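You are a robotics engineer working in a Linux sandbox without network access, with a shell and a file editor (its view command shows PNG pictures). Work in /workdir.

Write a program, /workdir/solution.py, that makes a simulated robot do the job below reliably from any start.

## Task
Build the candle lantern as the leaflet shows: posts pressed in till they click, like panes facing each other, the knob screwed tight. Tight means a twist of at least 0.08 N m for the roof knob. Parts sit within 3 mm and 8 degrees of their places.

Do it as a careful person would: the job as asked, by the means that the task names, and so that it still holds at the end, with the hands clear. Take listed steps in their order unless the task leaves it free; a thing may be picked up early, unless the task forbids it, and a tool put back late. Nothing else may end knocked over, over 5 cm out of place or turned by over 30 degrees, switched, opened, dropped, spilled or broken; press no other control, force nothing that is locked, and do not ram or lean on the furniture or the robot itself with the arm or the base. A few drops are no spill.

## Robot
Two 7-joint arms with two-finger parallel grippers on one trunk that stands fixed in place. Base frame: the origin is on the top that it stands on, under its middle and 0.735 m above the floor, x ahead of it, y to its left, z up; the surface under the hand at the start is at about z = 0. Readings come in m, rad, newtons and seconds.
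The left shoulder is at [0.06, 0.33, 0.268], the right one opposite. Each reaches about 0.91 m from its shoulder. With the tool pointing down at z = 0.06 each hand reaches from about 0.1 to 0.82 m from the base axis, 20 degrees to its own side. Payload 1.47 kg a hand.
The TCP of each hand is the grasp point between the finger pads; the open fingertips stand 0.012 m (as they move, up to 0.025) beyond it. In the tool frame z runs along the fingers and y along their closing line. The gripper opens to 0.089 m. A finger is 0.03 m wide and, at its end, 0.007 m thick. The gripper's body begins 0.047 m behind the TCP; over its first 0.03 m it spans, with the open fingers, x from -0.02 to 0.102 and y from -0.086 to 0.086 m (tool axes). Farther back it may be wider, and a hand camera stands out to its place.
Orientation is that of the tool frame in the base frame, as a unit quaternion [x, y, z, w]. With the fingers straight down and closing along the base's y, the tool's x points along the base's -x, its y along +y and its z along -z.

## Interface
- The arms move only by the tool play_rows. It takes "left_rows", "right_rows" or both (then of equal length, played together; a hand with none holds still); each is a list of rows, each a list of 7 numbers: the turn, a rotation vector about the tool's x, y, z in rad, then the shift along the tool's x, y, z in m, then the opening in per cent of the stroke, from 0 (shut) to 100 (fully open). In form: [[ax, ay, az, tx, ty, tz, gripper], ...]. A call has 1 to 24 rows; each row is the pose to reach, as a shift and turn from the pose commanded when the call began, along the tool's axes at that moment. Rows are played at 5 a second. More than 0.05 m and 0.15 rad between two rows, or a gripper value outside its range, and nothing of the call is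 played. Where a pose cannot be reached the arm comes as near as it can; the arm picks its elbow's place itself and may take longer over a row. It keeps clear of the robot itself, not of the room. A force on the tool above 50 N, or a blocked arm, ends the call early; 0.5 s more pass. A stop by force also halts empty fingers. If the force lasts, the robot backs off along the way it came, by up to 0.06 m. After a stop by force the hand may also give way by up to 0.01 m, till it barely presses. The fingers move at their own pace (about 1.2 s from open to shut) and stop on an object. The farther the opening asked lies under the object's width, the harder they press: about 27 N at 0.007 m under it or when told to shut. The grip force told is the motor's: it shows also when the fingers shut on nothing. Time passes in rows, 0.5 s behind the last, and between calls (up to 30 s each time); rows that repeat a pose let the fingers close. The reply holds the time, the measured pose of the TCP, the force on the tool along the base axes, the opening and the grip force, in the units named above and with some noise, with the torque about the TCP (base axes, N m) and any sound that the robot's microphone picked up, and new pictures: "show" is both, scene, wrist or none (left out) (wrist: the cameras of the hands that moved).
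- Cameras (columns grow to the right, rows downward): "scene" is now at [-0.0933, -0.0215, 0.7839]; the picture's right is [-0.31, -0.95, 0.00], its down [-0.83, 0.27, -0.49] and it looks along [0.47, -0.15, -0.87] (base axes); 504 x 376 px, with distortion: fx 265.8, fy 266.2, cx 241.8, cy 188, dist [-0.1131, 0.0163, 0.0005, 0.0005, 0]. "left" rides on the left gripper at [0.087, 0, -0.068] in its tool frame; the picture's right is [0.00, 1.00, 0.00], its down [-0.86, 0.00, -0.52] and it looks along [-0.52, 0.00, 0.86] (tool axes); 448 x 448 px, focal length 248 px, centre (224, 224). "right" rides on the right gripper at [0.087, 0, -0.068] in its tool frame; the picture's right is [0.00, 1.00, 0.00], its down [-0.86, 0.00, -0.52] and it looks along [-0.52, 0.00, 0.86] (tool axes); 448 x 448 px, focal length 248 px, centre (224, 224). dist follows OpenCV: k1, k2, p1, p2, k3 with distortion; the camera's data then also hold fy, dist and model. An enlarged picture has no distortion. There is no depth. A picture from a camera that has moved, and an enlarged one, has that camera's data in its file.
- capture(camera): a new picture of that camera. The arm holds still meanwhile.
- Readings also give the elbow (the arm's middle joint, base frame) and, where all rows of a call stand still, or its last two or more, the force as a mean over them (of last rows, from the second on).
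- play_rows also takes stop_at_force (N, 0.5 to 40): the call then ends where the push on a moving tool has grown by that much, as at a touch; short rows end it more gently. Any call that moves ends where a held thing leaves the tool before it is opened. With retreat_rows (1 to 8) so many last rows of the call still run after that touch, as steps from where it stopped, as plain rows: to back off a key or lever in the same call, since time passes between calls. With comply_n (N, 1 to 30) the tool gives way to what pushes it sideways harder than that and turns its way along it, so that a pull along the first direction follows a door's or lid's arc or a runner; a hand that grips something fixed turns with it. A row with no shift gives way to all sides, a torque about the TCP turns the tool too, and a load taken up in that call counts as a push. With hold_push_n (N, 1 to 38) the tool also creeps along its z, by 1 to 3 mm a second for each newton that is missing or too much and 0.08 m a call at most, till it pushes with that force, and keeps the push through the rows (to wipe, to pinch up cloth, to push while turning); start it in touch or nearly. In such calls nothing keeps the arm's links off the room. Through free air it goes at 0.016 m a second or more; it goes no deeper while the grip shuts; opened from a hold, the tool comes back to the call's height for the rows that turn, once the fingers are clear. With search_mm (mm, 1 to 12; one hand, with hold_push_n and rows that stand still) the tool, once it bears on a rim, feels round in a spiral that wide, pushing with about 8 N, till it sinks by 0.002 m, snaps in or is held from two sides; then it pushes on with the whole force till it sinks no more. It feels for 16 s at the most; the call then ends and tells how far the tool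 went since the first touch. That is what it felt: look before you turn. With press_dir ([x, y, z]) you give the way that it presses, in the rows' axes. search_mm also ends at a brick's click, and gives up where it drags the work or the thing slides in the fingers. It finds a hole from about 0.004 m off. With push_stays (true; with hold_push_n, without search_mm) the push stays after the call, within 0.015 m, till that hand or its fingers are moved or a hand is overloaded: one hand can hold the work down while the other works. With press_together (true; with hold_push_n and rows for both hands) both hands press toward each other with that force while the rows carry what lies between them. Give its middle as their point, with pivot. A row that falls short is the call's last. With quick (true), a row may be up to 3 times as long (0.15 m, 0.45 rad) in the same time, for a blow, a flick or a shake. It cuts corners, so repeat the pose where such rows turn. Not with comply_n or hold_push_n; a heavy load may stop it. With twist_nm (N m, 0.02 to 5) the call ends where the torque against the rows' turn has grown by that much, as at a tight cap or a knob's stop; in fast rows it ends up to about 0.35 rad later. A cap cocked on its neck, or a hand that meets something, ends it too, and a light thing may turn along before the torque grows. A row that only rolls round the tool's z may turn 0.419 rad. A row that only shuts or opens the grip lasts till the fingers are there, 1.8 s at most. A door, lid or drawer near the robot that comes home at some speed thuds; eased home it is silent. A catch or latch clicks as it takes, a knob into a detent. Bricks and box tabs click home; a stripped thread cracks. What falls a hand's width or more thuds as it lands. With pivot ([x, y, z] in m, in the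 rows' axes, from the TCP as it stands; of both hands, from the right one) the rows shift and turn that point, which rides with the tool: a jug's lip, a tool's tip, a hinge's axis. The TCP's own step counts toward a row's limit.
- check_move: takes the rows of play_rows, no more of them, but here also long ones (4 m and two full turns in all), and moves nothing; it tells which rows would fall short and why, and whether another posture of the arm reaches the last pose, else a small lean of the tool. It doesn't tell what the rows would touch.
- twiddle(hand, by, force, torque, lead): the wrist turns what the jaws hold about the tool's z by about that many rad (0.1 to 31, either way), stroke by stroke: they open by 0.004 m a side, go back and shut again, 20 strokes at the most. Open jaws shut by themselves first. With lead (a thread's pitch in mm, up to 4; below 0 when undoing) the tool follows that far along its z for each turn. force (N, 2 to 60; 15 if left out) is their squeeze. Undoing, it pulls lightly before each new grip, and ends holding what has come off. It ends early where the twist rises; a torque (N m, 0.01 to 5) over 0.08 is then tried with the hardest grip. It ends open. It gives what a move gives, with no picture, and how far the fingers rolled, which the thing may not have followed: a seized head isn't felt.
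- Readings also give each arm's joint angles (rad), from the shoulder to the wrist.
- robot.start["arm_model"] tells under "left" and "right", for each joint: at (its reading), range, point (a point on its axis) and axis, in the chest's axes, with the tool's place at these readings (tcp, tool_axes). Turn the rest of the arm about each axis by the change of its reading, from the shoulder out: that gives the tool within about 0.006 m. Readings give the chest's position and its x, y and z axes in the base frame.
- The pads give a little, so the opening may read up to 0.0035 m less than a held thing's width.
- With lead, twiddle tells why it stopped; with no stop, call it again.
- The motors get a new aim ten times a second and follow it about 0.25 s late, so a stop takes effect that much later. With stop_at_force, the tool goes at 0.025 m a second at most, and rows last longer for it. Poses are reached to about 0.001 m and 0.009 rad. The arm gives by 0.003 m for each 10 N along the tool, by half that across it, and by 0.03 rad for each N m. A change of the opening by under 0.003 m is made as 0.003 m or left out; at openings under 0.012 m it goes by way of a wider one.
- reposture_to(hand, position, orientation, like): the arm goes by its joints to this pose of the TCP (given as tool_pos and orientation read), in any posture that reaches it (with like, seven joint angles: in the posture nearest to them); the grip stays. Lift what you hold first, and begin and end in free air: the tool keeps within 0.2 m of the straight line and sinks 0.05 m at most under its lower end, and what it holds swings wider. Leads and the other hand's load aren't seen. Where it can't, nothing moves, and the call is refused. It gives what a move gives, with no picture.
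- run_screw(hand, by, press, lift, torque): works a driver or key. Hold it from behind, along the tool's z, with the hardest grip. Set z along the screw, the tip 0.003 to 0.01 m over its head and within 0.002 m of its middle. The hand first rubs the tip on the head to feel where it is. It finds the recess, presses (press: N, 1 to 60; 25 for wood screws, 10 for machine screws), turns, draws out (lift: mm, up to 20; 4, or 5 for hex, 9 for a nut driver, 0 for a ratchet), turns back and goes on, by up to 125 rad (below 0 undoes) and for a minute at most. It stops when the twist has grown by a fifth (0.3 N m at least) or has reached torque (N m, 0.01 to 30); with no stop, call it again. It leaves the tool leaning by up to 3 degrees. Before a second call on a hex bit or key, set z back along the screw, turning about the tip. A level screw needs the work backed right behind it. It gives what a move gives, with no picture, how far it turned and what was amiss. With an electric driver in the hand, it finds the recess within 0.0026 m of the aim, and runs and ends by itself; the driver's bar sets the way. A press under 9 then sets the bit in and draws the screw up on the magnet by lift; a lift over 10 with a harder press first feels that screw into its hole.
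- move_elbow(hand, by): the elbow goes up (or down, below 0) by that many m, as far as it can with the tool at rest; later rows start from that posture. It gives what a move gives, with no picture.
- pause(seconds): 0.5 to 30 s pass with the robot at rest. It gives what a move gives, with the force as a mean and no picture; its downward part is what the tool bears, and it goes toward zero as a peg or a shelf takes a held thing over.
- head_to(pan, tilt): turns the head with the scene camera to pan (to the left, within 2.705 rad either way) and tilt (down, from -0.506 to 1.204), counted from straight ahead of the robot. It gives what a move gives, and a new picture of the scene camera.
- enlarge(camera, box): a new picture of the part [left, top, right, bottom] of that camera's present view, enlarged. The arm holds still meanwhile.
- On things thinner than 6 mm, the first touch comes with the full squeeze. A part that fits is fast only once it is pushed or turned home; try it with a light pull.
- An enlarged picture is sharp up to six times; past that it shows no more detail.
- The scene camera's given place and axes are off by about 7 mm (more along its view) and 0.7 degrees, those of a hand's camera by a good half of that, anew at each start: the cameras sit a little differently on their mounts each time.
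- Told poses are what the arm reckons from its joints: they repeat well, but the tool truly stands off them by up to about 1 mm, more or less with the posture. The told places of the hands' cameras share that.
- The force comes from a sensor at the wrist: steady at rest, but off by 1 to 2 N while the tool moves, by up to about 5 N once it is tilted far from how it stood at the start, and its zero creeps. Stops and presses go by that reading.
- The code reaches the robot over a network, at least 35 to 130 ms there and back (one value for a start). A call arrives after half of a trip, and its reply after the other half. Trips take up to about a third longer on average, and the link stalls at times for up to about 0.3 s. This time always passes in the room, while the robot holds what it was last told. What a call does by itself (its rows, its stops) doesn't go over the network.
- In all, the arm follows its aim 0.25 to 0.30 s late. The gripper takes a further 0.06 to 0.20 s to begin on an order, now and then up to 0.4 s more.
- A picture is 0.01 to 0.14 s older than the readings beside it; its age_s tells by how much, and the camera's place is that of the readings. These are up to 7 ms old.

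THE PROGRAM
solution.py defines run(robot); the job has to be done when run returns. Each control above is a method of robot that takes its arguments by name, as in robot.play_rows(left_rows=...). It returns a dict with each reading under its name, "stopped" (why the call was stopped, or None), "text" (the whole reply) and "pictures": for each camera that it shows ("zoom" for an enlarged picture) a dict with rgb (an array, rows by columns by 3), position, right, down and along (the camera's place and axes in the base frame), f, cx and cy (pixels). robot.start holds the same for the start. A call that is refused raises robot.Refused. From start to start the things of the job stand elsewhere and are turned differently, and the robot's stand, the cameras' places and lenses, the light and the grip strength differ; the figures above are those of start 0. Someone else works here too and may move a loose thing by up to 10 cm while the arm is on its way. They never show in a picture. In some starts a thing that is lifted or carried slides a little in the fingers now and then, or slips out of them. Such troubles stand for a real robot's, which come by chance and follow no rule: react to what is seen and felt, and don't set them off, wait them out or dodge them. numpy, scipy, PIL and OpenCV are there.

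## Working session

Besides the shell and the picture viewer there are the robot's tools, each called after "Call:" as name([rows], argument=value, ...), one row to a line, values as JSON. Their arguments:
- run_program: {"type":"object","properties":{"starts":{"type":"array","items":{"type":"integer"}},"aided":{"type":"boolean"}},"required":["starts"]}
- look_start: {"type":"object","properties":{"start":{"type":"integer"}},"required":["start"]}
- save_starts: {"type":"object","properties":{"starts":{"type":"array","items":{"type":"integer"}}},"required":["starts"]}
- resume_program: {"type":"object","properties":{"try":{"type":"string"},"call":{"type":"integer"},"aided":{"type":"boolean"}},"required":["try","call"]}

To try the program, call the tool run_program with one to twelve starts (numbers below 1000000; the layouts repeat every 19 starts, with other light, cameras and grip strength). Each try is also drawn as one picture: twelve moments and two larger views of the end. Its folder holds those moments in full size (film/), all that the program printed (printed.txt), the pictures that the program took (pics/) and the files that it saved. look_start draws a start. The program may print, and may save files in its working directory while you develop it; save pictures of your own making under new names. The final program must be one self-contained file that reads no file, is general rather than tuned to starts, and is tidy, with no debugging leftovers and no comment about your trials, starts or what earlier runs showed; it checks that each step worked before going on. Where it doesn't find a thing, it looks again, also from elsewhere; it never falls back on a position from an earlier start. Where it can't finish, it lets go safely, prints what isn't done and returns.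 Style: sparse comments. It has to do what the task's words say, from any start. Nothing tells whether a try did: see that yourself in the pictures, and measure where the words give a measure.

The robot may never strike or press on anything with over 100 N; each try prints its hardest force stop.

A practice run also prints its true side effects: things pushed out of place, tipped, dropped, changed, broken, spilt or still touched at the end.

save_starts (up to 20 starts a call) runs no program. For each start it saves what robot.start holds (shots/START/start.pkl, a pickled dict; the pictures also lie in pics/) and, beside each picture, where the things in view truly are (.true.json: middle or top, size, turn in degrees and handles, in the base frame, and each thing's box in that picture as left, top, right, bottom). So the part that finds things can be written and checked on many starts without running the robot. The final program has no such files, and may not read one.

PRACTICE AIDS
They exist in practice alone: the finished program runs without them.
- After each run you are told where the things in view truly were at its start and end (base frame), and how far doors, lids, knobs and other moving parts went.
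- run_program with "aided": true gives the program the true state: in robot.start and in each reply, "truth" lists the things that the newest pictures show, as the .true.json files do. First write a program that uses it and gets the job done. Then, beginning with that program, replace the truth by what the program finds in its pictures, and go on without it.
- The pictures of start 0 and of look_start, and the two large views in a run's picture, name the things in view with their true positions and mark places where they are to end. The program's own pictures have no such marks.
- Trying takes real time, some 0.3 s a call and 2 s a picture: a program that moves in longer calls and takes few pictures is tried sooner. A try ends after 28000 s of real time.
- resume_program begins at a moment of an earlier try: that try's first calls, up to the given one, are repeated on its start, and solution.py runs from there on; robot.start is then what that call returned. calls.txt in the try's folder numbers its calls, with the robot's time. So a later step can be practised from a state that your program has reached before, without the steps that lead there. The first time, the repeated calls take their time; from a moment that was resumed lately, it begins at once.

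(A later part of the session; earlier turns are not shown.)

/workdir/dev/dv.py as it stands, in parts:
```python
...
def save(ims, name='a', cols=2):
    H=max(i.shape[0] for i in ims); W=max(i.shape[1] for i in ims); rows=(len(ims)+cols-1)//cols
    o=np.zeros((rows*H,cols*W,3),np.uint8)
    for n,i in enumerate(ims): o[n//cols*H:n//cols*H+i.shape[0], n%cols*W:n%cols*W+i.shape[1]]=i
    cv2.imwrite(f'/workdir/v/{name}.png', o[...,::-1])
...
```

Call:
run_program(starts=[100,101,102,103,104,105,106,107,108,109,110,111])

```text
start 100: the program ran to its end; ended at 984 s after 526 calls; force stops 0; side effects: none; picture: runs/025_start100/film.png
truly, at the start (base frame, m): red candle middle [0.395, 0.108, 0.018], turned -1.0 degrees; orange lantern pane middle [0.62, -0.092, 0.059], turned 0.0 degrees; orange lantern pane middle [0.735, 0.038, 0.059], turned 0.0 degrees; white lantern pane middle [0.735, -0.092, 0.059], turned 0.0 degrees; white lantern pane middle [0.62, 0.038, 0.059], turned 0.0 degrees; lantern roof middle [0.2, -0.08, 0.035], turned 0.0 degrees; lantern post middle [0.16, 0.055, 0.071], turned 0.0 degrees; lantern post middle [0.22, 0.055, 0.071], turned 0.0 degrees; lantern post middle [0.28, 0.055, 0.071], turned 0.0 degrees; lantern post middle [0.34, 0.055, 0.071], turned 0.0 degrees; roof knob middle [0.325, -0.13, 0.025], turned 0.0 degrees; lantern base middle [0.46, -0.03, 0.022], turned 0.0 degrees; green work board middle [0.46, -0.02, 0.014], turned 0.0 degrees
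truly, at the end (base frame, m): red candle middle [0.46, -0.03, 0.038], turned -24.0 degrees; orange lantern pane middle [0.46, -0.072, 0.079], turned 0.0 degrees; white lantern pane middle [0.417, -0.03, 0.079], turned -90.0 degrees; white lantern pane middle [0.502, -0.03, 0.079], turned -90.0 degrees; lantern roof middle [0.46, -0.03, 0.155], turned 1.0 degrees; lantern post middle [0.418, 0.012, 0.077], turned 0.0 degrees; lantern post middle [0.418, -0.072, 0.077], turned 0.0 degrees; lantern post middle [0.502, 0.012, 0.077], turned 0.0 degrees; lantern post middle [0.502, -0.072, 0.077], turned 0.0 degrees; roof knob middle [0.46, -0.03, 0.187], turned 9.0 degrees
The lantern is built.

start 101: the program ran to its end; ended at 962 s after 523 calls; force stops 0; side effects: none; picture: runs/025_start101/film.png
truly, at the start (base frame, m): red candle middle [0.418, 0.247, 0.009], turned 97.0 degrees; orange lantern pane middle [0.62, -0.092, 0.059], turned 0.0 degrees; orange lantern pane middle [0.735, 0.038, 0.059], turned 0.0 degrees; white lantern pane middle [0.735, -0.092, 0.059], turned 0.0 degrees; white lantern pane middle [0.62, 0.038, 0.059], turned 0.0 degrees; lantern roof middle [0.2, -0.08, 0.035], turned 0.0 degrees; lantern post middle [0.16, 0.055, 0.071], turned 0.0 degrees; lantern post middle [0.22, 0.055, 0.071], turned 0.0 degrees; lantern post middle [0.28, 0.055, 0.071], turned 0.0 degrees; lantern post middle [0.34, 0.055, 0.071], turned 0.0 degrees; roof knob middle [0.325, -0.13, 0.025], turned 0.0 degrees; lantern base middle [0.46, -0.03, 0.022], turned 0.0 degrees; green work board middle [0.46, -0.02, 0.014], turned 0.0 degrees; lantern leaflet middle [0.814, 0.272, 0.133], turned -2.0 degrees
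truly, at the end (base frame, m): red candle middle [0.46, -0.03, 0.038], turned 70.0 degrees; orange lantern pane middle [0.46, -0.073, 0.079], turned 0.0 degrees; white lantern pane middle [0.418, -0.031, 0.079], turned -90.0 degrees; white lantern pane middle [0.502, -0.03, 0.079], turned -90.0 degrees; lantern roof middle [0.46, -0.03, 0.155], turned 1.0 degrees; lantern post middle [0.418, 0.012, 0.077], turned 0.0 degrees; lantern post middle [0.418, -0.072, 0.077], turned 0.0 degrees; lantern post middle [0.502, 0.012, 0.077], turned 0.0 degrees; lantern post middle [0.502, -0.072, 0.077], turned 0.0 degrees; roof knob middle [0.46, -0.03, 0.187], turned 13.0 degrees
The lantern is built.

start 102: the program ran to its end; ended at 1027 s after 537 calls; force stops 0; side effects: none; picture: runs/025_start102/film.png
truly, at the start (base frame, m): red candle middle [0.257, 0.142, 0.014], turned -175.0 degrees; orange lantern pane middle [0.62, -0.092, 0.059], turned 0.0 degrees; orange lantern pane middle [0.735, 0.038, 0.059], turned 0.0 degrees; white lantern pane middle [0.735, -0.092, 0.059], turned 0.0 degrees; white lantern pane middle [0.62, 0.038, 0.059], turned 0.0 degrees; lantern roof middle [0.2, -0.08, 0.035], turned 0.0 degrees; lantern post middle [0.16, 0.055, 0.071], turned 0.0 degrees; lantern post middle [0.22, 0.055, 0.071], turned 0.0 degrees; lantern post middle [0.28, 0.055, 0.071], turned 0.0 degrees; lantern post middle [0.34, 0.055, 0.071], turned 0.0 degrees; roof knob middle [0.325, -0.13, 0.025], turned 0.0 degrees; lantern base middle [0.46, -0.03, 0.022], turned 0.0 degrees; green work board middle [0.46, -0.02, 0.014], turned 0.0 degrees
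truly, at the end (base frame, m): red candle middle [0.46, -0.03, 0.038], turned 112.0 degrees; orange lantern pane middle [0.46, 0.012, 0.079], turned 0.0 degrees; orange lantern pane middle [0.46, -0.072, 0.079], turned 0.0 degrees; white lantern pane middle [0.417, -0.03, 0.079], turned -90.0 degrees; white lantern pane middle [0.502, -0.03, 0.079], turned -90.0 degrees; lantern roof middle [0.46, -0.03, 0.155], turned 1.0 degrees; lantern post middle [0.418, -0.072, 0.077], turned -90.0 degrees; lantern post middle [0.418, 0.012, 0.077], turned -90.0 degrees; lantern post middle [0.502, 0.012, 0.077], turned 0.0 degrees; lantern post middle [0.502, -0.072, 0.077], turned 0.0 degrees; roof knob middle [0.46, -0.03, 0.187], turned 10.0 degrees
The lantern is built.

start 103: the program ran to its end; ended at 1030 s after 550 calls; force stops 0; side effects: none; picture: runs/025_start103/film.png
truly, at the start (base frame, m): red candle middle [0.144, 0.14, 0.014], turned 89.0 degrees; orange lantern pane middle [0.62, -0.092, 0.059], turned 0.0 degrees; orange lantern pane middle [0.735, 0.038, 0.059], turned 0.0 degrees; white lantern pane middle [0.735, -0.092, 0.059], turned 0.0 degrees; white lantern pane middle [0.62, 0.038, 0.059], turned 0.0 degrees; lantern roof middle [0.2, -0.08, 0.035], turned 0.0 degrees; lantern post middle [0.16, 0.055, 0.071], turned 0.0 degrees; lantern post middle [0.22, 0.055, 0.071], turned 0.0 degrees; lantern post middle [0.28, 0.055, 0.071], turned 0.0 degrees; lantern post middle [0.34, 0.055, 0.071], turned 0.0 degrees; roof knob middle [0.325, -0.13, 0.025], turned 0.0 degrees; lantern base middle [0.46, -0.03, 0.022], turned 0.0 degrees; green work board middle [0.46, -0.02, 0.014], turned 0.0 degrees
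truly, at the end (base frame, m): red candle middle [0.46, -0.03, 0.038], turned 139.0 degrees; orange lantern pane middle [0.46, 0.012, 0.079], turned 0.0 degrees; orange lantern pane middle [0.46, -0.071, 0.079], turned 0.0 degrees; white lantern pane middle [0.418, -0.03, 0.079], turned -90.0 degrees; white lantern pane middle [0.502, -0.029, 0.079], turned -90.0 degrees; lantern roof middle [0.46, -0.029, 0.155], turned 1.0 degrees; lantern post middle [0.418, -0.072, 0.077], turned -90.0 degrees; lantern post middle [0.418, 0.012, 0.077], turned 0.0 degrees; lantern post middle [0.502, 0.012, 0.077], turned -90.0 degrees; lantern post middle [0.502, -0.072, 0.077], turned 0.0 degrees; roof knob middle [0.46, -0.029, 0.187], turned 3.0 degrees
The lantern is built.

start 104: the program ran to its end; ended at 977 s after 538 calls; force stops 0; side effects: none; picture: runs/025_start104/film.png
truly, at the start (base frame, m): red candle middle [0.335, -0.05, 0.018], turned 0.0 degrees; orange lantern pane middle [0.62, -0.092, 0.059], turned 0.0 degrees; orange lantern pane middle [0.735, 0.038, 0.059], turned 0.0 degrees; white lantern pane middle [0.735, -0.092, 0.059], turned 0.0 degrees; white lantern pane middle [0.62, 0.038, 0.059], turned 0.0 degrees; lantern roof middle [0.2, -0.08, 0.035], turned 0.0 degrees; lantern post middle [0.16, 0.055, 0.071], turned 0.0 degrees; lantern post middle [0.22, 0.055, 0.071], turned 0.0 degrees; lantern post middle [0.28, 0.055, 0.071], turned 0.0 degrees; lantern post middle [0.34, 0.055, 0.071], turned 0.0 degrees; roof knob middle [0.348, 0.154, 0.016], turned -86.0 degrees; lantern base middle [0.46, -0.03, 0.022], turned 0.0 degrees; green work board middle [0.46, -0.02, 0.014], turned 0.0 degrees
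truly, at the end (base frame, m): red candle middle [0.459, -0.03, 0.038], turned 16.0 degrees; orange lantern pane middle [0.46, 0.012, 0.079], turned 0.0 degrees; orange lantern pane middle [0.46, -0.072, 0.079], turned 0.0 degrees; white lantern pane middle [0.502, -0.03, 0.079], turned 90.0 degrees; white lantern pane middle [0.418, -0.031, 0.079], turned 90.0 degrees; lantern roof middle [0.459, -0.031, 0.155], turned 1.0 degrees; lantern post middle [0.502, 0.012, 0.077], turned 0.0 degrees; lantern post middle [0.418, -0.072, 0.077], turned 0.0 degrees; lantern post middle [0.418, 0.012, 0.077], turned 0.0 degrees; lantern post middle [0.502, -0.072, 0.077], turned 0.0 degrees; roof knob middle [0.459, -0.031, 0.187], turned -105.0 degrees
The lantern is built.

start 105: the program ran to its end; ended at 1054 s after 551 calls; force stops 0; side effects: none; picture: runs/025_start105/film.png
truly, at the start (base frame, m): red candle middle [0.152, 0.22, 0.009], turned -38.0 degrees; orange lantern pane middle [0.62, -0.092, 0.059], turned 0.0 degrees; orange lantern pane middle [0.735, 0.038, 0.059], turned 0.0 degrees; white lantern pane middle [0.735, -0.092, 0.059], turned 0.0 degrees; white lantern pane middle [0.62, 0.038, 0.059], turned 0.0 degrees; lantern roof middle [0.2, -0.08, 0.035], turned 0.0 degrees; lantern post middle [0.16, 0.055, 0.071], turned 0.0 degrees; lantern post middle [0.22, 0.055, 0.071], turned 0.0 degrees; lantern post middle [0.28, 0.055, 0.071], turned 0.0 degrees; lantern post middle [0.34, 0.055, 0.071], turned 0.0 degrees; roof knob middle [0.325, -0.13, 0.025], turned 0.0 degrees; lantern base middle [0.46, -0.03, 0.022], turned 0.0 degrees; green work board middle [0.46, -0.02, 0.014], turned 0.0 degrees; lantern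 leaflet middle [0.763, 0.275, 0.133], turned 2.0 degrees
truly, at the end (base frame, m): red candle middle [0.459, -0.03, 0.038], turned -46.0 degrees; orange lantern pane middle [0.46, 0.012, 0.079], turned 0.0 degrees; orange lantern pane middle [0.46, -0.072, 0.079], turned 0.0 degrees; white lantern pane middle [0.418, -0.031, 0.079], turned -90.0 degrees; white lantern pane middle [0.502, -0.03, 0.079], turned -90.0 degrees; lantern roof middle [0.46, -0.03, 0.155], turned 1.0 degrees; lantern post middle [0.418, -0.072, 0.077], turned -90.0 degrees; lantern post middle [0.502, 0.012, 0.077], turned -90.0 degrees; lantern post middle [0.418, 0.012, 0.077], turned 0.0 degrees; lantern post middle [0.502, -0.072, 0.077], turned 0.0 degrees; roof knob middle [0.46, -0.03, 0.187], turned 12.0 degrees
The lantern is built.

start 106: the program ran to its end; ended at 1040 s after 578 calls; force stops 0; side effects: none; picture: runs/025_start106/film.png
truly, at the start (base frame, m): red candle middle [0.335, -0.05, 0.018], turned 0.0 degrees; orange lantern pane middle [0.62, -0.092, 0.059], turned 0.0 degrees; orange lantern pane middle [0.735, 0.038, 0.059], turned 0.0 degrees; white lantern pane middle [0.735, -0.092, 0.059], turned 0.0 degrees; white lantern pane middle [0.62, 0.038, 0.059], turned 0.0 degrees; lantern roof middle [0.2, -0.08, 0.035], turned 0.0 degrees; lantern post middle [0.16, 0.055, 0.071], turned 0.0 degrees; lantern post middle [0.22, 0.055, 0.071], turned 0.0 degrees; lantern post middle [0.28, 0.055, 0.071], turned 0.0 degrees; lantern post middle [0.34, 0.055, 0.071], turned 0.0 degrees; roof knob middle [0.439, 0.207, 0.014], turned -161.0 degrees; lantern base middle [0.46, -0.03, 0.022], turned 0.0 degrees; green work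 board middle [0.46, -0.02, 0.014], turned 0.0 degrees
truly, at the end (base frame, m): red candle middle [0.46, -0.03, 0.038], turned 0.0 degrees; orange lantern pane middle [0.461, -0.072, 0.079], turned 0.0 degrees; white lantern pane middle [0.418, -0.031, 0.079], turned -90.0 degrees; white lantern pane middle [0.502, -0.03, 0.079], turned -90.0 degrees; lantern roof middle [0.46, -0.03, 0.155], turned 2.0 degrees; lantern post middle [0.418, 0.012, 0.077], turned 0.0 degrees; lantern post middle [0.502, 0.012, 0.077], turned 1.0 degrees; lantern post middle [0.419, -0.072, 0.077], turned 0.0 degrees; lantern post middle [0.503, -0.072, 0.077], turned 1.0 degrees; roof knob middle [0.46, -0.03, 0.187], turned 128.0 degrees
The lantern is built.

start 107: the program ran to its end; ended at 1003 s after 540 calls; force stops 0; side effects: none; picture: runs/025_start107/film.png
truly, at the start (base frame, m): red candle middle [0.335, -0.05, 0.018], turned 0.0 degrees; orange lantern pane middle [0.62, -0.092, 0.059], turned 0.0 degrees; orange lantern pane middle [0.735, 0.038, 0.059], turned 0.0 degrees; white lantern pane middle [0.735, -0.092, 0.059], turned 0.0 degrees; white lantern pane middle [0.62, 0.038, 0.059], turned 0.0 degrees; lantern roof middle [0.2, -0.08, 0.035], turned 0.0 degrees; lantern post middle [0.16, 0.055, 0.071], turned 0.0 degrees; lantern post middle [0.22, 0.055, 0.071], turned 0.0 degrees; lantern post middle [0.28, 0.055, 0.071], turned 0.0 degrees; lantern post middle [0.34, 0.055, 0.071], turned 0.0 degrees; roof knob middle [0.139, 0.106, 0.025], turned -52.0 degrees; lantern base middle [0.46, -0.03, 0.022], turned 0.0 degrees; green work board middle [0.46, -0.02, 0.014], turned 0.0 degrees
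truly, at the end (base frame, m): red candle middle [0.459, -0.03, 0.038], turned -9.0 degrees; orange lantern pane middle [0.46, -0.071, 0.079], turned 0.0 degrees; orange lantern pane middle [0.46, 0.012, 0.079], turned 0.0 degrees; white lantern pane middle [0.418, -0.029, 0.079], turned 90.0 degrees; white lantern pane middle [0.501, -0.029, 0.079], turned -90.0 degrees; lantern roof middle [0.46, -0.03, 0.155], turned 1.0 degrees; lantern post middle [0.502, -0.072, 0.077], turned 0.0 degrees; lantern post middle [0.502, 0.012, 0.077], turned 90.0 degrees; lantern post middle [0.418, -0.072, 0.077], turned 0.0 degrees; lantern post middle [0.418, 0.012, 0.077], turned 0.0 degrees; roof knob middle [0.46, -0.03, 0.187], turned -155.0 degrees
Trying again: the candle is not where it was.
The lantern is built.

start 108: the program ran to its end; ended at 1060 s after 563 calls; force stops 0; side effects: none; picture: runs/025_start108/film.png
truly, at the start (base frame, m): red candle middle [0.288, 0.138, 0.015], turned 77.0 degrees; orange lantern pane middle [0.62, -0.092, 0.059], turned 0.0 degrees; orange lantern pane middle [0.735, 0.038, 0.059], turned 0.0 degrees; white lantern pane middle [0.735, -0.092, 0.059], turned 0.0 degrees; white lantern pane middle [0.62, 0.038, 0.059], turned 0.0 degrees; lantern roof middle [0.2, -0.08, 0.035], turned 0.0 degrees; lantern post middle [0.16, 0.055, 0.071], turned 0.0 degrees; lantern post middle [0.22, 0.055, 0.071], turned 0.0 degrees; lantern post middle [0.28, 0.055, 0.071], turned 0.0 degrees; lantern post middle [0.34, 0.055, 0.071], turned 0.0 degrees; roof knob middle [0.565, 0.212, 0.013], turned -35.0 degrees; lantern base middle [0.46, -0.03, 0.022], turned 0.0 degrees; green work board middle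 [0.46, -0.02, 0.014], turned 0.0 degrees; lantern leaflet middle [0.804, 0.245, 0.133], turned 1.0 degrees
truly, at the end (base frame, m): red candle middle [0.46, -0.03, 0.038], turned 85.0 degrees; orange lantern pane middle [0.46, 0.012, 0.079], turned 0.0 degrees; orange lantern pane middle [0.46, -0.073, 0.079], turned 0.0 degrees; white lantern pane middle [0.418, -0.03, 0.079], turned -90.0 degrees; white lantern pane middle [0.502, -0.031, 0.079], turned -90.0 degrees; lantern roof middle [0.46, -0.03, 0.155], turned 0.0 degrees; lantern post middle [0.418, -0.072, 0.077], turned -90.0 degrees; lantern post middle [0.502, 0.012, 0.077], turned -90.0 degrees; lantern post middle [0.418, 0.012, 0.077], turned 0.0 degrees; lantern post middle [0.502, -0.072, 0.077], turned 0.0 degrees; roof knob middle [0.46, -0.03, 0.187], turned -42.0 degrees
The lantern is built.

start 109: the program ran to its end; ended at 1000 s after 520 calls; force stops 0; side effects: none; picture: runs/025_start109/film.png
truly, at the start (base frame, m): red candle middle [0.335, -0.05, 0.018], turned 0.0 degrees; orange lantern pane middle [0.62, -0.092, 0.059], turned 0.0 degrees; orange lantern pane middle [0.735, 0.038, 0.059], turned 0.0 degrees; white lantern pane middle [0.735, -0.092, 0.059], turned 0.0 degrees; white lantern pane middle [0.62, 0.038, 0.059], turned 0.0 degrees; lantern roof middle [0.2, -0.08, 0.035], turned 0.0 degrees; lantern post middle [0.16, 0.055, 0.071], turned 0.0 degrees; lantern post middle [0.22, 0.055, 0.071], turned 0.0 degrees; lantern post middle [0.28, 0.055, 0.071], turned 0.0 degrees; lantern post middle [0.34, 0.055, 0.071], turned 0.0 degrees; roof knob middle [0.331, 0.213, 0.016], turned -116.0 degrees; lantern leaflet middle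 [0.738, 0.264, 0.133], turned 0.0 degrees; lantern base middle [0.46, -0.03, 0.022], turned 0.0 degrees; green work board middle [0.46, -0.02, 0.014], turned 0.0 degrees
truly, at the end (base frame, m): red candle middle [0.46, -0.03, 0.038], turned 24.0 degrees; orange lantern pane middle [0.46, 0.012, 0.079], turned 0.0 degrees; orange lantern pane middle [0.46, -0.072, 0.079], turned 0.0 degrees; white lantern pane middle [0.419, -0.029, 0.079], turned -90.0 degrees; white lantern pane middle [0.502, -0.03, 0.079], turned -90.0 degrees; lantern roof middle [0.46, -0.03, 0.155], turned 1.0 degrees; lantern post middle [0.418, 0.012, 0.077], turned 1.0 degrees; lantern post middle [0.418, -0.072, 0.077], turned 0.0 degrees; lantern post middle [0.502, 0.012, 0.077], turned 0.0 degrees; lantern post middle [0.502, -0.072, 0.077], turned 1.0 degrees; roof knob middle [0.46, -0.03, 0.187], turned -138.0 degrees
The lantern is built.

start 110: the program ran to its end; ended at 983 s after 573 calls; force stops 0; side effects: none; picture: runs/025_start110/film.png
truly, at the start (base frame, m): red candle middle [0.539, 0.121, 0.018], turned -87.0 degrees; orange lantern pane middle [0.62, -0.092, 0.059], turned 0.0 degrees; orange lantern pane middle [0.735, 0.038, 0.059], turned 0.0 degrees; white lantern pane middle [0.735, -0.092, 0.059], turned 0.0 degrees; white lantern pane middle [0.62, 0.038, 0.059], turned 0.0 degrees; lantern roof middle [0.2, -0.08, 0.035], turned 0.0 degrees; lantern post middle [0.16, 0.055, 0.071], turned 0.0 degrees; lantern post middle [0.22, 0.055, 0.071], turned 0.0 degrees; lantern post middle [0.28, 0.055, 0.071], turned 0.0 degrees; lantern post middle [0.34, 0.055, 0.071], turned 0.0 degrees; roof knob middle [0.325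, -0.13, 0.025], turned 0.0 degrees; lantern base middle [0.46, -0.03, 0.022], turned 0.0 degrees; green work board middle [0.46, -0.02, 0.014], turned 0.0 degrees
truly, at the end (base frame, m): red candle middle [0.461, -0.03, 0.038], turned -104.0 degrees; orange lantern pane middle [0.461, -0.071, 0.079], turned 0.0 degrees; white lantern pane middle [0.419, -0.03, 0.079], turned -90.0 degrees; white lantern pane middle [0.503, -0.029, 0.079], turned -90.0 degrees; lantern roof middle [0.461, -0.03, 0.155], turned 1.0 degrees; lantern post middle [0.419, 0.013, 0.077], turned 0.0 degrees; lantern post middle [0.419, -0.071, 0.077], turned 0.0 degrees; lantern post middle [0.503, 0.012, 0.077], turned 0.0 degrees; lantern post middle [0.503, -0.072, 0.077], turned 0.0 degrees; roof knob middle [0.461, -0.03, 0.187], turned -13.0 degrees
The lantern is built.

start 111: the program ran to its end; ended at 945 s after 514 calls; force stops 0; side effects: none; picture: runs/025_start111/film.png
truly, at the start (base frame, m): red candle middle [0.381, 0.185, 0.009], turned 98.0 degrees; orange lantern pane middle [0.62, -0.092, 0.059], turned 0.0 degrees; orange lantern pane middle [0.735, 0.038, 0.059], turned 0.0 degrees; white lantern pane middle [0.735, -0.092, 0.059], turned 0.0 degrees; white lantern pane middle [0.62, 0.038, 0.059], turned 0.0 degrees; lantern roof middle [0.2, -0.08, 0.035], turned 0.0 degrees; lantern post middle [0.16, 0.055, 0.071], turned 0.0 degrees; lantern post middle [0.22, 0.055, 0.071], turned 0.0 degrees; lantern post middle [0.28, 0.055, 0.071], turned 0.0 degrees; lantern post middle [0.34, 0.055, 0.071], turned 0.0 degrees; roof knob middle [0.325, -0.13, 0.025], turned 0.0 degrees; lantern base middle [0.46, -0.03, 0.022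], turned 0.0 degrees; green work board middle [0.46, -0.02, 0.014], turned 0.0 degrees; lantern leaflet middle [0.793, 0.261, 0.133], turned -5.0 degrees
truly, at the end (base frame, m): red candle middle [0.46, -0.03, 0.038], turned 80.0 degrees; orange lantern pane middle [0.46, -0.072, 0.079], turned 0.0 degrees; white lantern pane middle [0.418, -0.03, 0.079], turned -90.0 degrees; white lantern pane middle [0.503, -0.03, 0.079], turned -90.0 degrees; lantern roof middle [0.46, -0.03, 0.155], turned 1.0 degrees; lantern post middle [0.418, 0.012, 0.077], turned -1.0 degrees; lantern post middle [0.418, -0.072, 0.077], turned 0.0 degrees; lantern post middle [0.502, 0.012, 0.077], turned 0.0 degrees; lantern post middle [0.502, -0.072, 0.077], turned 0.0 degrees; roof knob middle [0.46, -0.03, 0.187], turned 9.0 degrees
The lantern is built.
```

```bash
cd /workdir && ls runs/025_start100 runs/025_start100/film && ls runs/025_start100/pics | wc -l && grep -n -i -E "twiddle" runs/025_start100/calls.txt | cut -c1-300 | tail -12; grep -c -i -E "snap|click" runs/025_start100/calls.txt; tail -5 runs/025_start100/calls.txt | cut -c1-300; df -h /workdir | tail -1; grep -c debug solution.py
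```

```text
runs/025_start100:
calls.txt
film
film.png
pics
printed.txt
solution.py

runs/025_start100/film:
00_0s.png
01_42s.png
02_64s.png
03_105s.png
04_166s.png
05_237s.png
06_294s.png
07_410s.png
08_508s.png
09_699s.png
10_826s.png
11_984s.png
180
509:509 826.3 s twiddle
511:511 867.7 s twiddle
515:515 910.6 s twiddle
519:519 960.7 s twiddle
521:521 974.4 s twiddle
0
522 975.2 s play_rows
523 976.7 s play_rows
524 976.8 s enlarge
525 982.7 s play_rows
526 984.0 s play_rows
/dev/vda        252G  4.7G   77G   6% /
0
```

View /workdir/runs/025_start100/film.png

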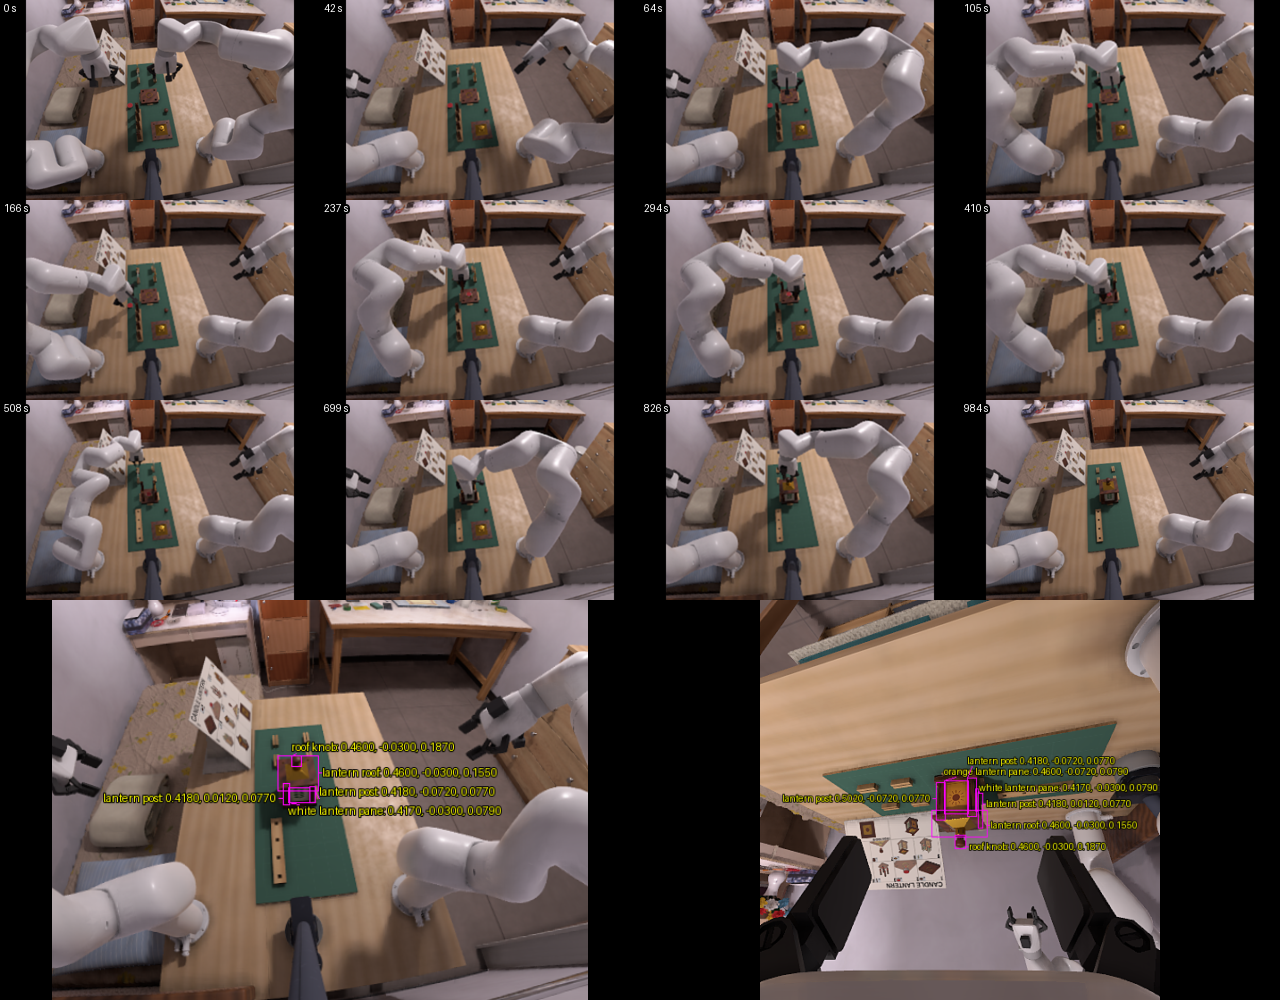

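```bash
cd /workdir && ls runs/025_start100/pics/*.png | tail -14; python3 - <<'E'
import glob
from PIL import Image, ImageDraw
S=[100,101,106,110,111]
W=Image.new('RGB',(5*300,2*300))
for i,s in enumerate(S):
    p=sorted(glob.glob(f'/workdir/runs/025_start{s}/pics/*.png'))
    for j,k in enumerate((-11,-7)):
        im=Image.open(p[k]).convert('RGB').resize((300,300))
        ImageDraw.Draw(im).text((4,4),f"{s} {p[k].split('/')[-1]}",fill=(255,255,0))
        W.paste(im,(i*300,j*300))
W.save('/workdir/v/hidden_panes.png')
E
```

```text
runs/025_start100/pics/468_zoom.png
runs/025_start100/pics/469_zoom.png
runs/025_start100/pics/470_zoom.png
runs/025_start100/pics/500_zoom.png
runs/025_start100/pics/503_zoom.png
runs/025_start100/pics/506_zoom.png
runs/025_start100/pics/509_zoom.png
runs/025_start100/pics/517_zoom.png
runs/025_start100/pics/531_zoom.png
runs/025_start100/pics/534_zoom.png
runs/025_start100/pics/537_zoom.png
runs/025_start100/pics/540_zoom.png
runs/025_start100/pics/549_zoom.png
runs/025_start100/pics/575_zoom.png
```

View /workdir/v/hidden_panes.png

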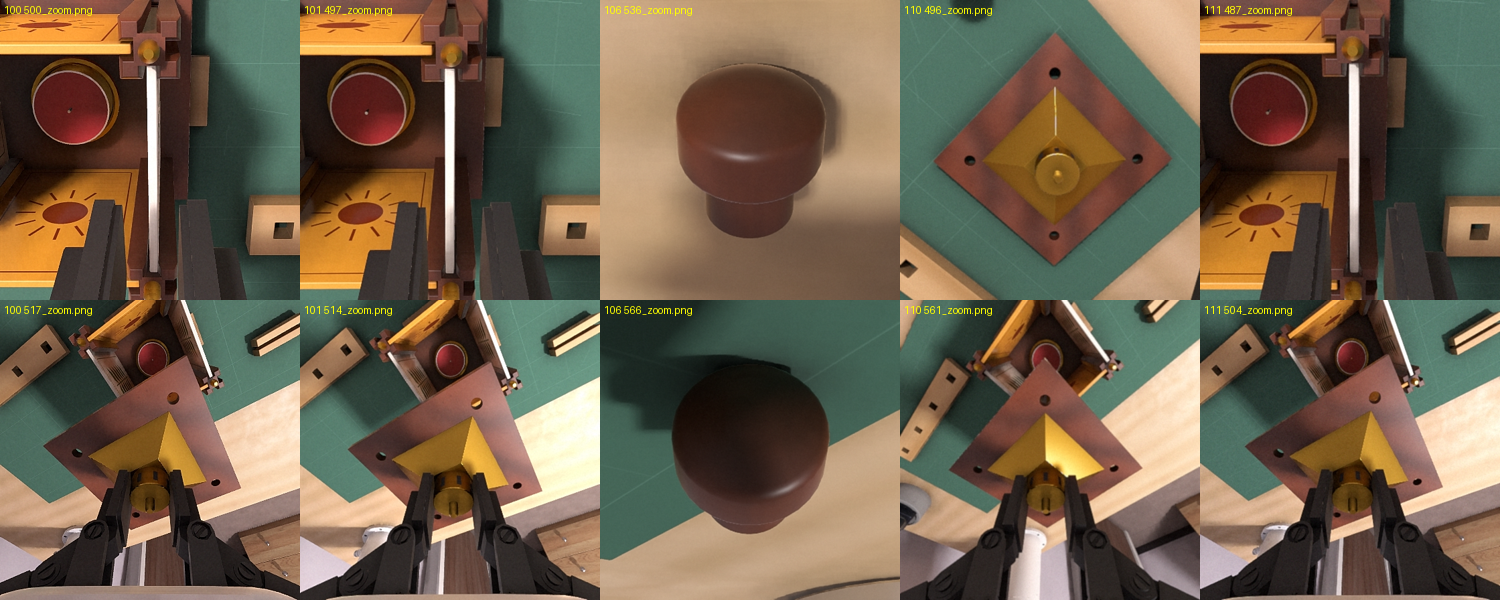

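```bash
cd /workdir && ls runs/025_start110/pics/*.png | tail -14 | xargs -n1 basename | tr '\n' ' '; echo; ls runs/025_start106/pics/*.png | tail -20 | xargs -n1 basename | tr '\n' ' '; python3 - <<'E'
import glob
from PIL import Image, ImageDraw
W=Image.new('RGB',(5*300,2*300))
for j,(s,ks) in enumerate(((106,(-19,-17,-15,-13,-1)),(110,(-13,-9,-8,-7,-1)))):
    p=sorted(glob.glob(f'/workdir/runs/025_start{s}/pics/*.png'))
    for i,k in enumerate(ks):
        im=Image.open(p[k]).convert('RGB').resize((300,300))
        ImageDraw.Draw(im).text((4,4),f"{s} {p[k].split('/')[-1]}",fill=(255,255,0))
        W.paste(im,(i*300,j*300))
W.save('/workdir/v/check_106_110.png')
E
```

```text
461_zoom.png 462_zoom.png 493_zoom.png 496_zoom.png 499_zoom.png 503_zoom.png 511_zoom.png 561_zoom.png 574_zoom.png 579_zoom.png 583_zoom.png 586_zoom.png 594_zoom.png 619_zoom.png 
467_zoom.png 496_zoom.png 499_zoom.png 502_zoom.png 506_zoom.png 513_zoom.png 526_zoom.png 529_zoom.png 533_zoom.png 536_zoom.png 546_zoom.png 559_zoom.png 562_zoom.png 566_zoom.png 574_zoom.png 586_zoom.png 589_zoom.png 593_zoom.png 603_zoom.png 627_zoom.png 
```

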